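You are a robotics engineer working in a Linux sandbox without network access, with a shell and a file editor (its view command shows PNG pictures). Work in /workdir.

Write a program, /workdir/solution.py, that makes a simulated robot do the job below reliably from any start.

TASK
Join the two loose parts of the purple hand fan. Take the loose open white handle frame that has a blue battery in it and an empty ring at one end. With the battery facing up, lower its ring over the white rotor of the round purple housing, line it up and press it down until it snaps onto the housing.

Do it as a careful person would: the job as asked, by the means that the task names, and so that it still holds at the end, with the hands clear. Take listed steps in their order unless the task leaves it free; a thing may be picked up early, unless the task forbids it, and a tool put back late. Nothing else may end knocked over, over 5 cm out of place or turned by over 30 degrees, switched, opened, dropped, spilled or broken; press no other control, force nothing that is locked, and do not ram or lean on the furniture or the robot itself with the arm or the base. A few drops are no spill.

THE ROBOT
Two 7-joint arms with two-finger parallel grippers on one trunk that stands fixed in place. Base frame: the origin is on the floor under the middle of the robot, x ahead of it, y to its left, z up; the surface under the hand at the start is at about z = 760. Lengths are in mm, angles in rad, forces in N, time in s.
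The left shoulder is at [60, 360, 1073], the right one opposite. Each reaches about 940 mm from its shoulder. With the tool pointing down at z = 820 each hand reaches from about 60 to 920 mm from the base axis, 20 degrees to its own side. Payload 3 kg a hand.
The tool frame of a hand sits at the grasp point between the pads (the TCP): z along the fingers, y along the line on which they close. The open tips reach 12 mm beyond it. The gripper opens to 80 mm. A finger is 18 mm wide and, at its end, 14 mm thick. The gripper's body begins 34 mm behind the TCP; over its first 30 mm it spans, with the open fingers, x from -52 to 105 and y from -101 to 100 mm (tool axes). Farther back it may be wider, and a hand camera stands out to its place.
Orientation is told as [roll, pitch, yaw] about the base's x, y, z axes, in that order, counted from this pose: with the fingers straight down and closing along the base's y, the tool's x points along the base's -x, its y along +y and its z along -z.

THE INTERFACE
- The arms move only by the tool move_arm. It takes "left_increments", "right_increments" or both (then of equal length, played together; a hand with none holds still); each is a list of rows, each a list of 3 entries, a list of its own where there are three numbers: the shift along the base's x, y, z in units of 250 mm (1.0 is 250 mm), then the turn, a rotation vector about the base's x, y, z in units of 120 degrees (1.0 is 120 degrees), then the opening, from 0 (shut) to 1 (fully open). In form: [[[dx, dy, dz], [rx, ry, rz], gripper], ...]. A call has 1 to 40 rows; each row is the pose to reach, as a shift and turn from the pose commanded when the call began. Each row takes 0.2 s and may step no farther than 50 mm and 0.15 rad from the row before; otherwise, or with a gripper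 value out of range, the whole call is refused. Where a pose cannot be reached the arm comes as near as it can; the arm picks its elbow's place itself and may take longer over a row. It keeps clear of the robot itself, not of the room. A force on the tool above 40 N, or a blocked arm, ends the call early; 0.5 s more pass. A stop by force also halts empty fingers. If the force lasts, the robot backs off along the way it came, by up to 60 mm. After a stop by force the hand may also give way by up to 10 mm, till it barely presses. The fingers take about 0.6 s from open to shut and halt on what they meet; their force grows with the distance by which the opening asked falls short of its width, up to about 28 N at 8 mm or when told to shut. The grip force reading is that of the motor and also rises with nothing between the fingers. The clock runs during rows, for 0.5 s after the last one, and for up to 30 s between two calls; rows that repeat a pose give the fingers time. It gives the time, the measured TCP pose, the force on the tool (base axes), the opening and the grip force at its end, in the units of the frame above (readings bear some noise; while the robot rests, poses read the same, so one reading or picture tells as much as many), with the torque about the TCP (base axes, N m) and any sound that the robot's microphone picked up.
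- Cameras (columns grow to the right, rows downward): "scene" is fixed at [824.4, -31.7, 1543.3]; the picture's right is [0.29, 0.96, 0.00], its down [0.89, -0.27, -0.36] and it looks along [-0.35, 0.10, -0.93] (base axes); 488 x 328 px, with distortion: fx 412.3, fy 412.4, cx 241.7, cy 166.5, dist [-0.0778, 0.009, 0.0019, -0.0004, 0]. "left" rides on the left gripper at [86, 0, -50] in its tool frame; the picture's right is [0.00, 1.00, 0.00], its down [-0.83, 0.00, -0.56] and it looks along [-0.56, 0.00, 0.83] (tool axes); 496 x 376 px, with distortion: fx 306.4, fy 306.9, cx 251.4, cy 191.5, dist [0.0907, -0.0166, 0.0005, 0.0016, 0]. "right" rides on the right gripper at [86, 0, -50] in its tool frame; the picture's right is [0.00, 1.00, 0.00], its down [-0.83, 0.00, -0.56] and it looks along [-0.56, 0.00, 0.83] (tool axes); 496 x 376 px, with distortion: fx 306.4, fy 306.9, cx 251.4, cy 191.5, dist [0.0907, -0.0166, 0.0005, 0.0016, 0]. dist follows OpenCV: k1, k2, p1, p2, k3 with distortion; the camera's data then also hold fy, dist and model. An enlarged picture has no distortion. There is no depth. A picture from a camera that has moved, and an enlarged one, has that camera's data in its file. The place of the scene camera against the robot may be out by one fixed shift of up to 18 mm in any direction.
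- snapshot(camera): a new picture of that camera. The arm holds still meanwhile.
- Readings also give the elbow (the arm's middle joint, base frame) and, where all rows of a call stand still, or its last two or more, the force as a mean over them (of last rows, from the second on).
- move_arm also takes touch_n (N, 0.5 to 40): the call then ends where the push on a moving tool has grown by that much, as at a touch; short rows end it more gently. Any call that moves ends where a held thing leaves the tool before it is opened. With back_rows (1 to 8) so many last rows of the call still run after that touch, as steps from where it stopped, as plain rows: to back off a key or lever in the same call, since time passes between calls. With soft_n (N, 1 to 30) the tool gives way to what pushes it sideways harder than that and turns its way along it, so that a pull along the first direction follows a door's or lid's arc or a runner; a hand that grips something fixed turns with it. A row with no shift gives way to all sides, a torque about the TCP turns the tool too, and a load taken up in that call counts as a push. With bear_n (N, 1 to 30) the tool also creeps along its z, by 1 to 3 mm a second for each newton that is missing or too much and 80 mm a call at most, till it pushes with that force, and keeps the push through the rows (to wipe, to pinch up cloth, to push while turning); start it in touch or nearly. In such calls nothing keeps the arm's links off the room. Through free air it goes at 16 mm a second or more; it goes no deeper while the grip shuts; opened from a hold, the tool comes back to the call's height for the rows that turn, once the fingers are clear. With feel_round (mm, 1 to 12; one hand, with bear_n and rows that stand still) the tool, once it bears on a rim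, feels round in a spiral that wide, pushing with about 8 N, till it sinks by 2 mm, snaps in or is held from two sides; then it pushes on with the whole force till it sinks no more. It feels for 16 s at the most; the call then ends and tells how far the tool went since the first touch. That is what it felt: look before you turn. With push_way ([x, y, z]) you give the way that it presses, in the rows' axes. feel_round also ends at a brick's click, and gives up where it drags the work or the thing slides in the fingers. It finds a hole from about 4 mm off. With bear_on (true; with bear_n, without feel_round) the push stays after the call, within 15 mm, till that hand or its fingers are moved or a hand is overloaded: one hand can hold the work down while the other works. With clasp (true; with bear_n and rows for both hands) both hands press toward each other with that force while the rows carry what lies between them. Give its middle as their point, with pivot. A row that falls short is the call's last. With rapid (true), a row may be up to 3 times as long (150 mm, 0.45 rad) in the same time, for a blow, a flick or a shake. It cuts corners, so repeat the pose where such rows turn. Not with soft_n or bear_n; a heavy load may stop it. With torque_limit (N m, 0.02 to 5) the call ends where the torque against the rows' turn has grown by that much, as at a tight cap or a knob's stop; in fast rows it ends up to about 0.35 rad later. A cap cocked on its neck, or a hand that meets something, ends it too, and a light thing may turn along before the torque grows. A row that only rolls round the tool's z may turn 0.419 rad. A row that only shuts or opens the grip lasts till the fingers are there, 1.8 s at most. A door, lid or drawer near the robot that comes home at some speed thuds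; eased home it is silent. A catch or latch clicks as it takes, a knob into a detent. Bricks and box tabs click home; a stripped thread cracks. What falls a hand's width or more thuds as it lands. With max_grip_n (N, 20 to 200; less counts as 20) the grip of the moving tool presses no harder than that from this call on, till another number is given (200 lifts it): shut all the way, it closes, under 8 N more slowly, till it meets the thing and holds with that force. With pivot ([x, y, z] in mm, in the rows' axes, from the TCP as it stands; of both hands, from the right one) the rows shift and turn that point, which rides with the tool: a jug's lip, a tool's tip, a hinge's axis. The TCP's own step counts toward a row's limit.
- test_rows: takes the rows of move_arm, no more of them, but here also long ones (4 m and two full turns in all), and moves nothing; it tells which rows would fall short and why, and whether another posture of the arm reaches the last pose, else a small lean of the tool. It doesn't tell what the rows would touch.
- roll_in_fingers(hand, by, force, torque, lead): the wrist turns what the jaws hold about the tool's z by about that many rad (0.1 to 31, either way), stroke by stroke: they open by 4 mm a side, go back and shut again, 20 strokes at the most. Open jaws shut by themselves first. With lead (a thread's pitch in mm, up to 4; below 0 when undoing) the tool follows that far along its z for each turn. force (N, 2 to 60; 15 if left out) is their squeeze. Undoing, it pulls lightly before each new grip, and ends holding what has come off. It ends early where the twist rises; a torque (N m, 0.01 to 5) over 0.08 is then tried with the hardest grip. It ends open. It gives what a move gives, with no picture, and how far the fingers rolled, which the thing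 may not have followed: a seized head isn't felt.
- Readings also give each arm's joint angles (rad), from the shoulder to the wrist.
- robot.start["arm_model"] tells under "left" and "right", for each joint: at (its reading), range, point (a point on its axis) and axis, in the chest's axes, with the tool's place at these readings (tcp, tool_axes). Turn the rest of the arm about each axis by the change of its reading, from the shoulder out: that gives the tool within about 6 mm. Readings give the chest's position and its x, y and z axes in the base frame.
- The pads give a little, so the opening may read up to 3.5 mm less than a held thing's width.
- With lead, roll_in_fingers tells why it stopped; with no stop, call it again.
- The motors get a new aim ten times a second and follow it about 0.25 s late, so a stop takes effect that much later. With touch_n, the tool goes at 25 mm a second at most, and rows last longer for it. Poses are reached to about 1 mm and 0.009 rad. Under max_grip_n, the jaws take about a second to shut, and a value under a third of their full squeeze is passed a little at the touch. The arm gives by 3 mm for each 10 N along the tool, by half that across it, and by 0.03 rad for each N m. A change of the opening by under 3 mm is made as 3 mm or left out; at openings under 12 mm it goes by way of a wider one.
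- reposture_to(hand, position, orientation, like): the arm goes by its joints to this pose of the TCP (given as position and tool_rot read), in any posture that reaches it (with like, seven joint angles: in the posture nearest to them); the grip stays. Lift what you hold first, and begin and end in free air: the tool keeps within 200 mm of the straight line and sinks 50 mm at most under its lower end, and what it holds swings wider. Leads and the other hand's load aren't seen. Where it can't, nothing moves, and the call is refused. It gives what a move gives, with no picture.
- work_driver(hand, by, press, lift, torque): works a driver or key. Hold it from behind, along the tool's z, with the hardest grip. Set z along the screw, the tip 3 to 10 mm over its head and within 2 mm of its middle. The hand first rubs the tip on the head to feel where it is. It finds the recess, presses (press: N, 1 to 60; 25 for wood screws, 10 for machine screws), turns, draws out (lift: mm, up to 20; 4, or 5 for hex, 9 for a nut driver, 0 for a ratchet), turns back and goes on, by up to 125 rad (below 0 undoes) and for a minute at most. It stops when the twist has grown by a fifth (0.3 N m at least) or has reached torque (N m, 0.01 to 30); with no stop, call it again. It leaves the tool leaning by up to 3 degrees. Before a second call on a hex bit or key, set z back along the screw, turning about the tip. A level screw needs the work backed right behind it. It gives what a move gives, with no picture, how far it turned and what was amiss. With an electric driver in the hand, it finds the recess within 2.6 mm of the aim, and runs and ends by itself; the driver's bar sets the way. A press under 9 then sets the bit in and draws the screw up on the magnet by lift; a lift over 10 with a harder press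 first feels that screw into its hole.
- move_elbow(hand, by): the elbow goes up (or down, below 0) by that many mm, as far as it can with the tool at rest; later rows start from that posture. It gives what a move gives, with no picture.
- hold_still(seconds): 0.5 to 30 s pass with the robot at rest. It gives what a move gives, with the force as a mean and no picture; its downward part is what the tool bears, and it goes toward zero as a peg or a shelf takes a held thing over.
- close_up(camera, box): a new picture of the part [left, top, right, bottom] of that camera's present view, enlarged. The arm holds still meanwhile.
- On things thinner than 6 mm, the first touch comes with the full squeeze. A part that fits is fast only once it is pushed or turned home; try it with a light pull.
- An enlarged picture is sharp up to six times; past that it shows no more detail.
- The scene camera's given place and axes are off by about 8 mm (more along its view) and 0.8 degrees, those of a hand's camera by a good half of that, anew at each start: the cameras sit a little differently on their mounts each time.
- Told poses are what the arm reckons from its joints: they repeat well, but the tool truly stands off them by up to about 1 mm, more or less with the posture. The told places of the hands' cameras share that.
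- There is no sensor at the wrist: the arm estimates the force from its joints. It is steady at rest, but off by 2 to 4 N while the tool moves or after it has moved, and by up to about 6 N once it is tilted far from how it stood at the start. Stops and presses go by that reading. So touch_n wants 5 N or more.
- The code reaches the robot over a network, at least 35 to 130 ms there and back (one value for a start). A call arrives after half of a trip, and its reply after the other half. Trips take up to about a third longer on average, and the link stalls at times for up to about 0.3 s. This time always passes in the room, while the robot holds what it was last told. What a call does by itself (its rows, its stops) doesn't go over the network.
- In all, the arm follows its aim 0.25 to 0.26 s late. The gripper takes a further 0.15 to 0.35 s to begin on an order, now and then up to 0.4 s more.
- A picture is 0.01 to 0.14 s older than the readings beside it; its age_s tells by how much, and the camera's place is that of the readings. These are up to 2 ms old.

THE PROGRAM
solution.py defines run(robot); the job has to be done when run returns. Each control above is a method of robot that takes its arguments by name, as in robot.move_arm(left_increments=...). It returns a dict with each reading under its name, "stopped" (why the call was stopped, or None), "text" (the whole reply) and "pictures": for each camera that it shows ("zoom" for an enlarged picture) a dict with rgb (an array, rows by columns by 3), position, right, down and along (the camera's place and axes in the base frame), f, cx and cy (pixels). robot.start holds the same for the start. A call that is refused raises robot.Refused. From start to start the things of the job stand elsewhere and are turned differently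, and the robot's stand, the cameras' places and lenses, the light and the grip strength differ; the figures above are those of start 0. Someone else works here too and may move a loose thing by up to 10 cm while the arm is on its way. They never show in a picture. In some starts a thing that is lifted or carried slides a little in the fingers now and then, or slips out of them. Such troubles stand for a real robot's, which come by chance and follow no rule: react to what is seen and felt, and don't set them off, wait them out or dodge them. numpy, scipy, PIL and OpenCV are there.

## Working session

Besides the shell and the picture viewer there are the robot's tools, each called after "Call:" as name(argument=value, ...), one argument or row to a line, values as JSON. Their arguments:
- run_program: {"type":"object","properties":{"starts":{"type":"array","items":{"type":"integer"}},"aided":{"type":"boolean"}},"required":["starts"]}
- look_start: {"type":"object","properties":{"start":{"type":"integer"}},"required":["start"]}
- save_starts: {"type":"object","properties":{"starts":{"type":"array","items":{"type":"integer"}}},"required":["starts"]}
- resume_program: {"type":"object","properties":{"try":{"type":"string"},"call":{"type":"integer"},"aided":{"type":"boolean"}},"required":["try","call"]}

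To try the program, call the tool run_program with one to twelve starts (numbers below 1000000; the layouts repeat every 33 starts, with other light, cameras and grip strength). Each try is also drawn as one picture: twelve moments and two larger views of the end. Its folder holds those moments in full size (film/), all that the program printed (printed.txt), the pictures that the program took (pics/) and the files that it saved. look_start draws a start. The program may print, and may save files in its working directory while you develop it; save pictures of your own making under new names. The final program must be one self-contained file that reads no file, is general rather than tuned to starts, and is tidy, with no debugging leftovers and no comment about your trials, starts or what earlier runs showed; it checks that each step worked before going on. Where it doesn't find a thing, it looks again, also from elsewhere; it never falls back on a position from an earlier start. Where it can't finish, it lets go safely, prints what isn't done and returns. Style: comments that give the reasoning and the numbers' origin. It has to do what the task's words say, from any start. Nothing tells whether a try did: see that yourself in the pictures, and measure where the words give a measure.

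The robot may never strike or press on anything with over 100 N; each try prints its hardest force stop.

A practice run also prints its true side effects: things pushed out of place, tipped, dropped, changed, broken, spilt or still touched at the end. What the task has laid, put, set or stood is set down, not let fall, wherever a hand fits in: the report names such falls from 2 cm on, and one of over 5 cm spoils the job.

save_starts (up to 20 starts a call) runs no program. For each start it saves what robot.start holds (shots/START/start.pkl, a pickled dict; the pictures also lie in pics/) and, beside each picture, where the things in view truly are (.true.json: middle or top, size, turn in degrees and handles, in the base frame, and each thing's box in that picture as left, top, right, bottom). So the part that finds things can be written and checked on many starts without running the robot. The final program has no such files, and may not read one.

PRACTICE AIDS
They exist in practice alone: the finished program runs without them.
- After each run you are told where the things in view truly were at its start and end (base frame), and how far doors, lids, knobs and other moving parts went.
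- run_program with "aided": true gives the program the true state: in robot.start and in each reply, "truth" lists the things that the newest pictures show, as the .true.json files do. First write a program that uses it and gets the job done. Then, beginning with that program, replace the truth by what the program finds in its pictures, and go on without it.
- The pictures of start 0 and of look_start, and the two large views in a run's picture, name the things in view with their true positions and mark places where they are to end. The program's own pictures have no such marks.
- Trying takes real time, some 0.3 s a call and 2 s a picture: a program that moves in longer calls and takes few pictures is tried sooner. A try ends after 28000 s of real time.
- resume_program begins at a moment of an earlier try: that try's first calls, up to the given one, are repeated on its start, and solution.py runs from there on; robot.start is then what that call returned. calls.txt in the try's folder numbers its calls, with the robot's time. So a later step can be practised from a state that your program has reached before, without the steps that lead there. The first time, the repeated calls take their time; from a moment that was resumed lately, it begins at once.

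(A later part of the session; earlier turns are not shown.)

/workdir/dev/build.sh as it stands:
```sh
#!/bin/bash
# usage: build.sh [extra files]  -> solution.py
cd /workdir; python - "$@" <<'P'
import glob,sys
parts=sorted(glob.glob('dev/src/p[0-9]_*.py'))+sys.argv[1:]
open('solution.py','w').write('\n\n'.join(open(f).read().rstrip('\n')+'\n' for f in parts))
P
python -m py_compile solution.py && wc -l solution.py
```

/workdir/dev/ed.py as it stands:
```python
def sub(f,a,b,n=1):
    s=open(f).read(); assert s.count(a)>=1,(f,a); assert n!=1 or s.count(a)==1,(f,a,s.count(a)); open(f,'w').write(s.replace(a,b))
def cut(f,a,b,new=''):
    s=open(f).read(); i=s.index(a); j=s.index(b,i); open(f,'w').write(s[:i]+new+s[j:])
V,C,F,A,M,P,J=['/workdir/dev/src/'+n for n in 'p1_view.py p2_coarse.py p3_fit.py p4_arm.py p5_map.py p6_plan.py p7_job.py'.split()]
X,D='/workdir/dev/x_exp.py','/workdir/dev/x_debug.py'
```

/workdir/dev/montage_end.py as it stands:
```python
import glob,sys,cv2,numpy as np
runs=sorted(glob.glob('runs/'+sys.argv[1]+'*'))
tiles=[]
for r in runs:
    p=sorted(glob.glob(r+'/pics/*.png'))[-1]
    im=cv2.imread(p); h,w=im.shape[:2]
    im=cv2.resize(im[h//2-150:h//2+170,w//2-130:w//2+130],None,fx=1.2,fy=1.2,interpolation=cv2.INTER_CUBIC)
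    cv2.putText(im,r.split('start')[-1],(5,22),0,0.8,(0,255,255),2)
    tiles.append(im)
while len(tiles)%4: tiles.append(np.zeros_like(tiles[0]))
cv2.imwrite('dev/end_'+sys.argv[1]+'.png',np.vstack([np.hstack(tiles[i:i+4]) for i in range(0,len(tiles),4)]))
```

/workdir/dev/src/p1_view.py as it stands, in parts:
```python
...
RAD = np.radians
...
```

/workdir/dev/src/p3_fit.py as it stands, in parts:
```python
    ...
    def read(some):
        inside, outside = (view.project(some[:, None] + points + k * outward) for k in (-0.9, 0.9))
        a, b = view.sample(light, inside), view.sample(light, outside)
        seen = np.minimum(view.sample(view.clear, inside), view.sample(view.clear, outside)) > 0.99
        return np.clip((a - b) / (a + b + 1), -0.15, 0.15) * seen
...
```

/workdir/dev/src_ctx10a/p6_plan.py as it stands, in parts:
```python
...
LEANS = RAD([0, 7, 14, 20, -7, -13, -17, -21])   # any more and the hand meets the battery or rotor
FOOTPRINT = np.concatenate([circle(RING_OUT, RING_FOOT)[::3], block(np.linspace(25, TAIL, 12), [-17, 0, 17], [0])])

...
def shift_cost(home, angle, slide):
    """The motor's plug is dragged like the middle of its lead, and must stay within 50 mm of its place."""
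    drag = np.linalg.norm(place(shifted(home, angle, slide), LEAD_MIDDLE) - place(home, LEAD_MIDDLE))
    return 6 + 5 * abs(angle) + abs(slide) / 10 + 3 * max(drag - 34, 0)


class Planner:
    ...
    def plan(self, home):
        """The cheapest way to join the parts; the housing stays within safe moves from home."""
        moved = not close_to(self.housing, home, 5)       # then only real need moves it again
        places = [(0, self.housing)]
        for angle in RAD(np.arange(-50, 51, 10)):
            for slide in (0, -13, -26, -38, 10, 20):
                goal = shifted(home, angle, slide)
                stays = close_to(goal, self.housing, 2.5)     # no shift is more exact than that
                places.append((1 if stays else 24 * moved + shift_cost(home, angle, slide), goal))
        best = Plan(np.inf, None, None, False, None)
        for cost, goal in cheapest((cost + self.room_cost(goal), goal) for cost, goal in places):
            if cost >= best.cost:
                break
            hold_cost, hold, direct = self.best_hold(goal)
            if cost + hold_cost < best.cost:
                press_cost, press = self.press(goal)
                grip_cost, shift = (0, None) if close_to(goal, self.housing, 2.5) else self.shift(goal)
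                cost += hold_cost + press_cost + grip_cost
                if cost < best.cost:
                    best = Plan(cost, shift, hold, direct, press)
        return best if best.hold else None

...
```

View /workdir/dev/m.png

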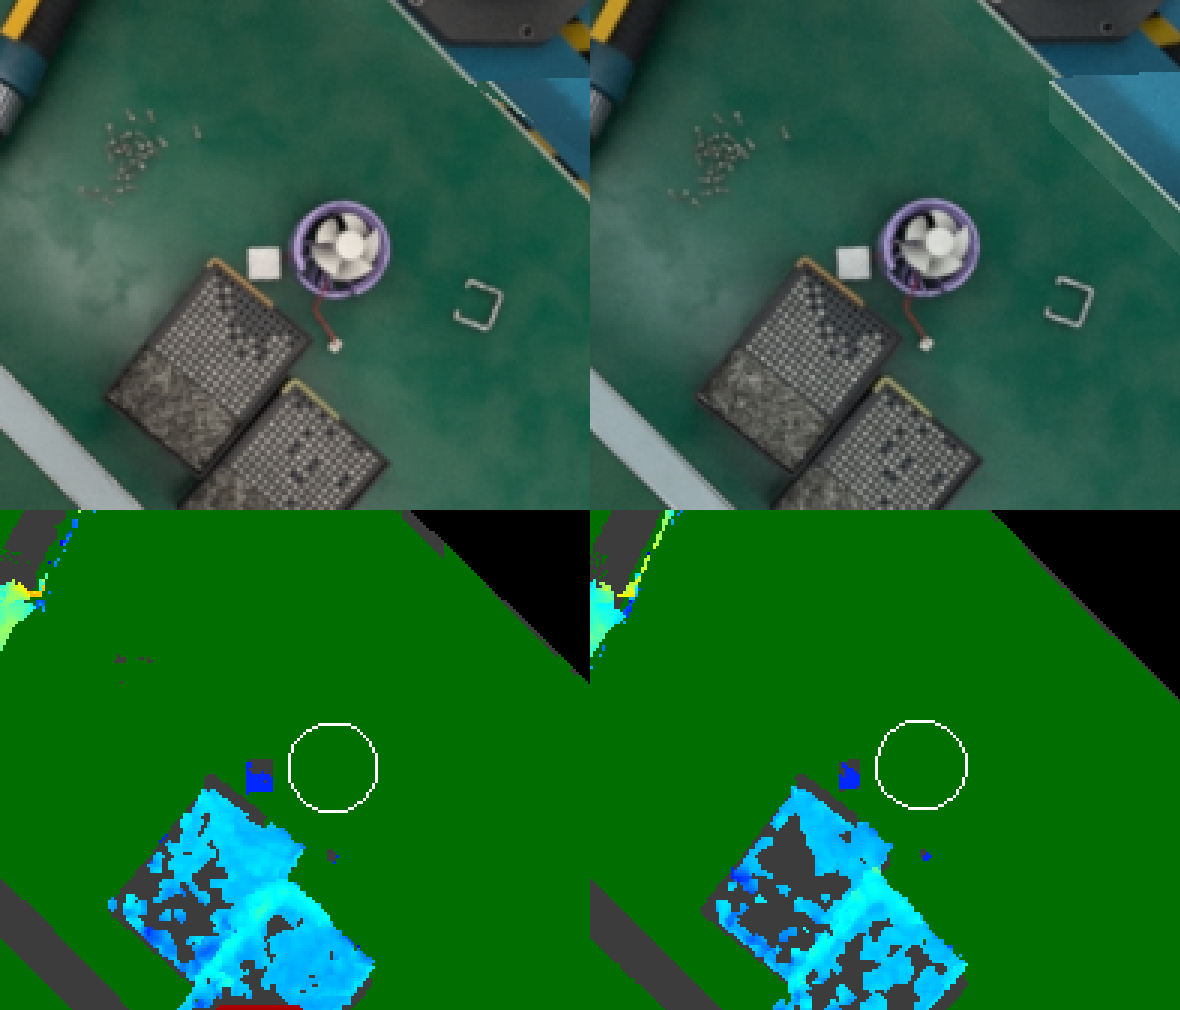

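```bash
cd /workdir && export OMP_NUM_THREADS=1 && python - <<'E'
exec(open('dev/ed.py').read())
sub(P,'''FOOTPRINT = np''','''# The housing should stay within the task's 30 degrees and 50 mm, and joining moves it by up to
# 4 degrees and 3 mm more. A wide swing is only for when the handle has no room otherwise.
MOST_SWING, WIDE_SWING = RAD(26), RAD(50)
SWINGS = np.r_[np.linspace(-MOST_SWING, MOST_SWING, 7), -WIDE_SWING, WIDE_SWING]
SLIDES = (0, -13, -22, -30, -38, 10, 20)
FOOTPRINT = np''')
sub(P,'''    return 6 + 5 * abs(angle) + abs(slide) / 10 + 3 * max(drag - 34, 0)''',
'''    return 6 + 5 * abs(angle) + 70 * (abs(angle) > MOST_SWING) + abs(slide) / 10 + 3 * max(drag - 34, 0)''')
sub(P,'''        for angle in RAD(np.arange(-50, 51, 10)):
            for slide in (0, -13, -26, -38, 10, 20):''','''        for angle in SWINGS:
            for slide in SLIDES:''')
E
python dev/t_cached.py
```

```text
L0 99 shift(l0,-6/-5=8mm,17deg,c8) join(r0,c0,room0) 1s
L0 66 shift(l0,-6/-5=8mm,17deg,c8) join(r0,c0,room0) 1s
L1 100 shift(r0,-13/6=14mm,17deg,c21) relay join(r0,c0,room0) 5s
L1 67 shift(r0,-13/6=14mm,17deg,c21) relay join(r0,c0,room0) 5s
L2 101 shift(r0,-29/24=37mm,26deg,c93) relay join(r0,c12,room12) 2s
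L2 68 shift(r0,-25/17=30mm,26deg,c68) relay join(r0,c12,room12) 3s
L4 70 shift(r0,-6/-5=8mm,17deg,c10) join(l7,c3,room0) 1s
L4 103 shift(r0,-6/-5=8mm,17deg,c10) join(l7,c2,room0) 1s
L6 105 shift(r0,-9/-9=13mm,26deg,c8) join(r0,c0,room0) 1s
L6 72 shift(r0,-9/-9=13mm,26deg,c8) join(r0,c0,room0) 1s
L12 78 shift(r18,10/-17=20mm,0deg,c29) relay join(r0,c4,room0) 8s
L13 13 shift(r10,14/-15=21mm,-9deg,c27) relay join(r-7,c5,room0) 6s
L13 79 shift(r0,8/3=8mm,-17deg,c36) relay join(r-17,c14,room0) 4s
L13 112 shift(r10,5/-9=10mm,0deg,c28) relay join(r-13,c8,room0) 4s
L14 113 shift(r-10,-9/-9=13mm,26deg,c28) relay join(r0,c5,room0) 3s
L14 14 shift(r-10,-9/-9=13mm,26deg,c30) relay join(r-7,c6,room0) 3s
L14 80 shift(r-10,-9/-9=13mm,26deg,c28) relay join(r0,c5,room0) 3s
L15 81 shift(l0,8/3=8mm,-17deg,c8) join(r0,c0,room0) 1s
L16 82 shift(r10,9/-7=11mm,-9deg,c21) relay join(r0,c0,room0) 4s
L18 84 shift(r0,-9/-9=13mm,26deg,c12) join(l7,c3,room0) 2s
L19 85 shift(r0,9/-7=11mm,-9deg,c15) join(l20,c7,room0) 2s
L25 124 shift(r0,-9/-9=13mm,26deg,c11) join(r0,c1,room0) 1s
L25 91 shift(r0,-4/-17=18mm,26deg,c11) join(r0,c0,room0) 2s
L25 25 shift(r0,-9/-9=13mm,26deg,c11) join(r0,c1,room0) 1s
L26 125 shift(r10,-6/-5=8mm,17deg,c34) relay join(r-17,c13,room0) 5s
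L26 26 shift(r10,-6/-5=8mm,17deg,c34) relay join(r-17,c13,room0) 5s
L26 92 shift(r10,-6/-5=8mm,17deg,c34) relay join(r-17,c13,room0) 4s
L29 29 shift(l0,8/3=8mm,-17deg,c8) join(r0,c0,room0) 0s
L29 95 shift(l0,8/3=8mm,-17deg,c8) join(r0,c0,room0) 1s
```

```bash
cd /workdir; dev/build.sh dev/x_debug.py
```

```text
1785 solution.py
```

Call:
run_program(
  starts=[101,68,145,113],
  aided=true,
)

```text
start 101: the program ran to its end; ended at 174 s after 82 calls; force stops 0; side effects: none; picture: runs/049_start101/film.png
truly, at the start (base frame, mm): motor housing middle [595.0, -324.0, 773.0], turned 68.0 degrees; direction slide middle [393.0, -487.0, 799.0], slid to 0.0 (shut 0.0, open 6.0); small screw middle [515.0, -414.0, 761.0], turned 16.0 degrees; fan rotor middle [595.0, -324.0, 793.0], turned to 0.0 degrees (shut 0.0, open 360.0); driver lever middle [448.0, -514.0, 802.0], turned to -0.0 degrees (shut 0.0, open 7.0); small screw middle [505.0, -445.0, 761.0], turned -159.0 degrees; small screw middle [521.0, -438.0, 761.0], turned 36.0 degrees; small screw middle [504.0, -459.0, 761.0], turned 36.0 degrees; small screw middle [518.0, -462.0, 761.0], turned 115.0 degrees; electric screwdriver middle [440.0, -510.0, 778.0], turned -116.0 degrees; small screw middle [527.0, -458.0, 761.0], turned -23.0 degrees; small screw middle [536.0, -452.0, 761.0], turned 28.0 degrees; small screw middle [527.0, -463.0, 761.0], turned 150.0 degrees; small screw middle [515.0, -471.0, 761.0], turned -162.0 degrees; small screw middle [526.0, -466.0, 761.0], turned -26.0 degrees; small screw middle [524.0, -472.0, 761.0], turned 126.0 degrees
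truly, at the end (base frame, mm): motor housing middle [578.0, -293.0, 776.0], turned 94.0 degrees; driver bit middle [539.0, -559.0, 778.0], turned to 0.0 degrees (shut 0.0, open 360.0); driver lever middle [448.0, -514.0, 802.0], turned to -0.0 degrees (shut 0.0, open 7.0); small screw middle [556.0, -489.0, 761.0], turned -149.0 degrees; small screw middle [556.0, -482.0, 761.0], turned 141.0 degrees; small screw middle [562.0, -472.0, 761.0], turned -124.0 degrees; small screw middle [554.0, -468.0, 761.0], turned 91.0 degrees; small screw middle [545.0, -469.0, 761.0], turned 81.0 degrees; small screw middle [552.0, -456.0, 761.0], turned -94.0 degrees; small screw middle [544.0, -457.0, 761.0], turned -67.0 degrees; electric screwdriver middle [440.0, -510.0, 778.0], turned -116.0 degrees; screw tray middle [670.0, -408.0, 773.0], turned -129.0 degrees; air speed tester middle [492.0, -786.0, 778.0], turned -135.0 degrees; cooling plate middle [595.0, -332.0, 762.0], turned 9.0 degrees; fan rotor middle [580.0, -292.0, 796.0], turned to 0.2 degrees (shut 0.0, open 360.0); cooling plate lead middle [594.0, -319.0, 767.0]
truly, parts that move: direction slide slides from 0 (shut) to 6 (open) mm: 0 at the start, 0 to 0 on the way, 0 at the end; fan rotor turns from 0 (shut) to 360 (open) degrees: 0 at the start, -0.1 to 0.2 on the way, 0.2 at the end; driver lever turns from 0 (shut) to 7 (open) degrees: -0 at the start, -0 to -0 on the way, -0 at the end; driver bit turns from 0 (shut) to 360 (open) degrees: 0 at the start, 0 to 0 on the way, 0 at the end; long carton flap turns from 0 (shut) to 180 (open) degrees: 215.6 at the start, 215.6 to 215.6 on the way, 215.6 at the end; fan rotor turns from 0 (shut) to 360 (open) degrees: 0 at the start, 0 to 0 on the way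, 0 at the end; fan rotor turns from 0 (shut) to 360 (open) degrees: -0 at the start, -0 to -0 on the way, -0 at the end; fan button slides from 0 (shut) to 1 (open) mm: -0 at the start, -0 to -0 on the way, -0 at the end
The frame is snapped onto the housing.

start 68: the program ran to its end; ended at 231 s after 112 calls; force stops 0; side effects: none; picture: runs/049_start68/film.png
truly, at the start (base frame, mm): motor housing middle [595.0, -324.0, 773.0], turned 68.0 degrees; direction slide middle [393.0, -487.0, 799.0], slid to 0.0 (shut 0.0, open 6.0); fan rotor middle [595.0, -324.0, 793.0], turned to 0.0 degrees (shut 0.0, open 360.0); driver lever middle [448.0, -514.0, 802.0], turned to -0.0 degrees (shut 0.0, open 7.0); electric screwdriver middle [440.0, -510.0, 778.0], turned -116.0 degrees; cooling plate middle [602.0, -370.0, 762.0], turned 2.0 degrees; motor lead middle [635.0, -332.0, 775.0]; motor plug middle [656.0, -322.0, 763.0], turned 56.0 degrees; square hanging loop middle [629.0, -226.0, 761.0], turned 159.0 degrees; driver bit middle [539.0, -559.0, 778.0], turned to 0.0 degrees (shut 0.0, open 360.0); screw tray middle [670.0, -408.0, 773.0], turned -129.0 degrees; rear shell middle [299.0, -615.0, 793.0], turned -131.0 degrees; screwdriver plug middle [558.0, -275.0, 660.0], turned -135.0 degrees; screw tray middle [745.0, -360.0, 773.0], turned -131.0 degrees
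truly, at the end (base frame, mm): motor housing middle [579.0, -300.0, 776.0], turned 94.0 degrees; driver bit middle [539.0, -559.0, 778.0], turned to 0.0 degrees (shut 0.0, open 360.0); driver lever middle [448.0, -514.0, 802.0], turned to -0.0 degrees (shut 0.0, open 7.0); small screw middle [556.0, -489.0, 761.0], turned -149.0 degrees; small screw middle [556.0, -482.0, 761.0], turned 141.0 degrees; small screw middle [562.0, -472.0, 761.0], turned -124.0 degrees; small screw middle [554.0, -468.0, 761.0], turned 91.0 degrees; small screw middle [545.0, -469.0, 761.0], turned 81.0 degrees; small screw middle [532.0, -471.0, 761.0], turned -166.0 degrees; small screw middle [538.0, -464.0, 761.0], turned -6.0 degrees; small screw middle [552.0, -456.0, 761.0], turned -94.0 degrees; small screw middle [544.0, -457.0, 761.0], turned -67.0 degrees; small screw middle [537.0, -458.0, 761.0], turned 142.0 degrees; small screw middle [536.0, -452.0, 761.0], turned 28.0 degrees; electric screwdriver middle [440.0, -510.0, 778.0], turned -116.0 degrees; screw tray middle [670.0, -408.0, 773.0], turned -129.0 degrees
truly, parts that move: direction slide slides from 0 (shut) to 6 (open) mm: 0 at the start, 0 to 0 on the way, 0 at the end; fan rotor turns from 0 (shut) to 360 (open) degrees: 0 at the start, -0.1 to 0.2 on the way, 0 at the end; driver lever turns from 0 (shut) to 7 (open) degrees: -0 at the start, -0 to -0 on the way, -0 at the end; driver bit turns from 0 (shut) to 360 (open) degrees: 0 at the start, 0 to 0 on the way, 0 at the end; long carton flap turns from 0 (shut) to 180 (open) degrees: 215.6 at the start, 215.6 to 215.6 on the way, 215.6 at the end; fan button slides from 0 (shut) to 1 (open) mm: -0 at the start, -0 to -0 on the way, -0 at the end;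 fan rotor turns from 0 (shut) to 360 (open) degrees: -0 at the start, -0 to -0 on the way, -0 at the end; fan rotor turns from 0 (shut) to 360 (open) degrees: -0 at the start, -0 to -0 on the way, -0 at the end
Trouble: the left arm was stopped: stopped in row 7 (left hand): the held thing left the tool; the commanded pose is now the measured one.
The frame is snapped onto the housing.

start 145: the program ran to its end; ended at 216 s after 92 calls; force stops 0; side effects: none; picture: runs/049_start145/film.png
truly, at the start (base frame, mm): motor housing middle [846.0, -306.0, 773.0], turned 34.0 degrees; rear shell middle [299.0, -615.0, 793.0], turned -131.0 degrees; rear shell middle [226.0, -674.0, 793.0], turned -138.0 degrees; fan rotor middle [336.0, -648.0, 796.0], turned to -0.0 degrees (shut 0.0, open 360.0); fan rotor middle [259.0, -711.0, 796.0], turned to -0.0 degrees (shut 0.0, open 360.0); fan button middle [298.0, -637.0, 780.0], slid to -0.0 (shut 0.0, open 1.0); hand fan middle [338.0, -649.0, 776.0], turned -131.0 degrees; hand fan middle [261.0, -713.0, 776.0], turned -138.0 degrees; handle frame middle [299.0, -615.0, 781.0], turned -131.0 degrees; handle frame middle [226.0, -674.0, 781.0], turned -138.0 degrees; open hand fan middle [190.0, -784.0, 776.0], turned -133.0 degrees; air speed tester middle [492.0, -786.0, 778.0], turned -135.0 degrees; handle frame middle [152.0, -748.0, 781.0], turned -133.0 degrees; direction slide middle [393.0, -487.0, 799.0], slid to 0.0 (shut 0.0, open 6.0); driver lever middle [448.0, -514.0, 802.0], turned to -0.0 degrees (shut 0.0, open 7.0); charger switch middle [253.0, -906.0, 787.0], turned to -0.0 degrees (shut 0.0, open 20.0)
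truly, at the end (base frame, mm): motor housing middle [849.0, -308.0, 776.0], turned 28.0 degrees; driver bit middle [539.0, -559.0, 778.0], turned to 0.0 degrees (shut 0.0, open 360.0); small screw middle [556.0, -489.0, 761.0], turned -149.0 degrees; small screw middle [556.0, -482.0, 761.0], turned 141.0 degrees; small screw middle [562.0, -472.0, 761.0], turned -124.0 degrees; small screw middle [554.0, -468.0, 761.0], turned 91.0 degrees; small screw middle [545.0, -469.0, 761.0], turned 81.0 degrees; small screw middle [552.0, -456.0, 761.0], turned -94.0 degrees; small screw middle [544.0, -457.0, 761.0], turned -67.0 degrees; electric screwdriver middle [440.0, -510.0, 778.0], turned -116.0 degrees; screw tray middle [670.0, -408.0, 773.0], turned -129.0 degrees; air speed tester middle [492.0, -786.0, 778.0], turned -135.0 degrees; vane wheel middle [560.0, -800.0, 783.0], turned to 0.0 degrees (shut 0.0, open 360.0); rear shell middle [299.0, -615.0, 793.0], turned -131.0 degrees; screw tray middle [745.0, -360.0, 773.0], turned -131.0 degrees; rear shell middle [734.0, 622.0, 663.0], turned 135.0 degrees
truly, parts that move: fan rotor turns from 0 (shut) to 360 (open) degrees: -0 at the start, -0 to -0 on the way, -0 at the end; fan rotor turns from 0 (shut) to 360 (open) degrees: -0 at the start, -0 to -0 on the way, -0 at the end; fan button slides from 0 (shut) to 1 (open) mm: -0 at the start, -0 to -0 on the way, -0 at the end; direction slide slides from 0 (shut) to 6 (open) mm: 0 at the start, 0 to 0 on the way, 0 at the end; driver lever turns from 0 (shut) to 7 (open) degrees: -0 at the start, -0 to -0 on the way, -0 at the end; charger switch turns from 0 (shut) to 20 (open) degrees: -0 at the start, -0 to -0 on the way, -0 at the end; fan rotor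 turns from 0 (shut) to 360 (open) degrees: 0 at the start, 0 to 0 on the way, 0 at the end; fan rotor turns from 0 (shut) to 360 (open) degrees: -0 at the start, -0 to -0 on the way, -0 at the end
Trouble: the ring is not where the hand should hold it.
The frame is snapped onto the housing.

start 113: the program ran to its end; ended at 195 s after 83 calls; force stops 0; side effects: none; picture: runs/049_start113/film.png
truly, at the start (base frame, mm): motor housing middle [853.0, -266.0, 773.0], turned -25.0 degrees; small screw middle [515.0, -414.0, 761.0], turned 16.0 degrees; small screw middle [521.0, -438.0, 761.0], turned 36.0 degrees; small screw middle [505.0, -445.0, 761.0], turned -159.0 degrees; square hanging loop middle [629.0, -226.0, 761.0], turned 159.0 degrees; small screw middle [529.0, -442.0, 761.0], turned -109.0 degrees; small screw middle [525.0, -444.0, 761.0], turned -123.0 degrees; small screw middle [518.0, -451.0, 761.0], turned -118.0 degrees; small screw middle [523.0, -453.0, 761.0], turned 50.0 degrees; small screw middle [530.0, -451.0, 761.0], turned 71.0 degrees; small screw middle [504.0, -459.0, 761.0], turned 36.0 degrees; small screw middle [536.0, -452.0, 761.0], turned 28.0 degrees; small screw middle [527.0, -458.0, 761.0], turned -23.0 degrees; small screw middle [518.0, -462.0, 761.0], turned 115.0 degrees; small screw middle [537.0, -458.0, 761.0], turned 142.0 degrees; small screw middle [527.0, -463.0, 761.0], turned 150.0 degrees
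truly, at the end (base frame, mm): motor housing middle [839.0, -256.0, 776.0], turned 2.0 degrees; driver bit middle [539.0, -559.0, 778.0], turned to 0.0 degrees (shut 0.0, open 360.0); driver lever middle [448.0, -514.0, 802.0], turned to -0.0 degrees (shut 0.0, open 7.0); small screw middle [556.0, -489.0, 761.0], turned -149.0 degrees; small screw middle [556.0, -482.0, 761.0], turned 141.0 degrees; small screw middle [562.0, -472.0, 761.0], turned -124.0 degrees; small screw middle [554.0, -468.0, 761.0], turned 91.0 degrees; small screw middle [545.0, -469.0, 761.0], turned 81.0 degrees; small screw middle [552.0, -456.0, 761.0], turned -94.0 degrees; electric screwdriver middle [440.0, -510.0, 778.0], turned -116.0 degrees; screw tray middle [670.0, -408.0, 773.0], turned -129.0 degrees; air speed tester middle [492.0, -786.0, 778.0], turned -135.0 degrees; vane wheel middle [560.0, -800.0, 783.0], turned to 0.0 degrees (shut 0.0, open 360.0); screw tray middle [745.0, -360.0, 773.0], turned -131.0 degrees; hand fan middle [338.0, -649.0, 776.0], turned -131.0 degrees; rear shell middle [734.0, 622.0, 663.0], turned 135.0 degrees
truly, parts that move: fan rotor turns from 0 (shut) to 360 (open) degrees: 0 at the start, 0 to 0 on the way, 0 at the end; fan rotor turns from 0 (shut) to 360 (open) degrees: -0 at the start, -0 to -0 on the way, -0 at the end; fan button slides from 0 (shut) to 1 (open) mm: -0 at the start, -0 to -0 on the way, -0 at the end; long carton flap turns from 0 (shut) to 180 (open) degrees: 215.6 at the start, 215.6 to 215.6 on the way, 215.6 at the end; fan rotor turns from 0 (shut) to 360 (open) degrees: 0 at the start, 0 to 0.2 on the way, 0.1 at the end; driver bit turns from 0 (shut) to 360 (open) degrees: 0 at the start, 0 to 0 on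 the way, 0 at the end; driver lever turns from 0 (shut) to 7 (open) degrees: -0 at the start, -0 to -0 on the way, -0 at the end; fan rotor turns from 0 (shut) to 360 (open) degrees: 0.2 at the start, 0.2 to 0.2 on the way, 0.2 at the end
The frame is snapped onto the housing.
```

```bash
cd /workdir && python - <<'E'
import glob,re,ast,numpy as np
for f in sorted(glob.glob('runs/049*/log.txt')):
    L=open(f).read().split('\n'); s=f.split('/')[1]
    for nm in ('plug','plate'):
        pl=[ast.literal_eval(l.split('COOLER',1)[1].strip()) for l in L if 'COOLER' in l and nm in l]
        if len(pl)<2: continue
        a,b=pl[0],pl[-1]; s+=' | %s d %.0f dyaw %.0f tilt %s'%(nm,np.linalg.norm(np.subtract(a[1],b[1])),(b[2]-a[2]+45)%90-45,b[3])
    print(s)
E
grep -E "PLAN|fit_held|REST" runs/049_start145/log.txt | sed -E 's/np.float64//g; s/array//g; s/ +/ /g; s/guess.*->/->/' | cut -c1-130
```

```text
049_start101 | plug d 33 dyaw -22 tilt 23 | plate d 39 dyaw 7 tilt 2
049_start113 | plug d 10 dyaw -9 tilt 26 | plate d 6 dyaw 8 tilt 4
049_start145 | plug d 22 dyaw -35 tilt 23 | plate d 5 dyaw 7 tilt 3
049_start68 | plug d 28 dyaw -18 tilt 20 | plate d 32 dyaw 6 tilt 3
 PLAN (33.7, 'right', -17, False, ('right', ([ 3.67, -2.11, 0. ]), -9, 10)) room 112
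 PLAN (25.0, 'right', -17, False, None) room 0
 REST (([ 773.84, -154.54, 760.35, 0. , 0. , 134. ]), 'left', 7, 84)
 PLAN (13.0, 'right', -17, True, None) room 0
 fit_held_frame -> (([ 850.26, -308.04, 815.47, 0.16, -0.51, -64.73]), 0.89, 104)
 fit_held_frame -> (([ 825.54, -254.01, 823.15, 0.11, -0.72, -64.73]), 0.84, 107)
 fit_held_frame -> (([ 848.4 , -307.31, 815.31, 0.35, 0.27, -64.65]), 0.82, 116)
 fit_held_frame -> (([ 850.75, -307.23, 776.45, 0.23, 1.21, -64.76]), 0.59, 101)
 fit_held_frame -> None
```

```bash
cd /workdir && dev/build.sh && awk 'length>120' solution.py | wc -l && cp solution.py dev/final_candidate_2.py && md5sum solution.py && diff dev/final_candidate_1.py solution.py
```

```text
1721 solution.py
0
0f587d7399d2d48d6c5abd4430c464cd  solution.py
886a887,891
> # The housing should stay within the task's 30 degrees and 50 mm, and joining moves it by up to
> # 4 degrees and 3 mm more. A wide swing is only for when the handle has no room otherwise.
> MOST_SWING, WIDE_SWING = RAD(26), RAD(50)
> SWINGS = np.r_[np.linspace(-MOST_SWING, MOST_SWING, 7), -WIDE_SWING, WIDE_SWING]
> SLIDES = (0, -13, -22, -30, -38, 10, 20)
960c965
<     return 6 + 5 * abs(angle) + abs(slide) / 10 + 3 * max(drag - 34, 0)
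---
>     return 6 + 5 * abs(angle) + 70 * (abs(angle) > MOST_SWING) + abs(slide) / 10 + 3 * max(drag - 34, 0)
1058,1059c1063,1064
<         for angle in RAD(np.arange(-50, 51, 10)):
<             for slide in (0, -13, -26, -38, 10, 20):
---
>         for angle in SWINGS:
>             for slide in SLIDES:
```

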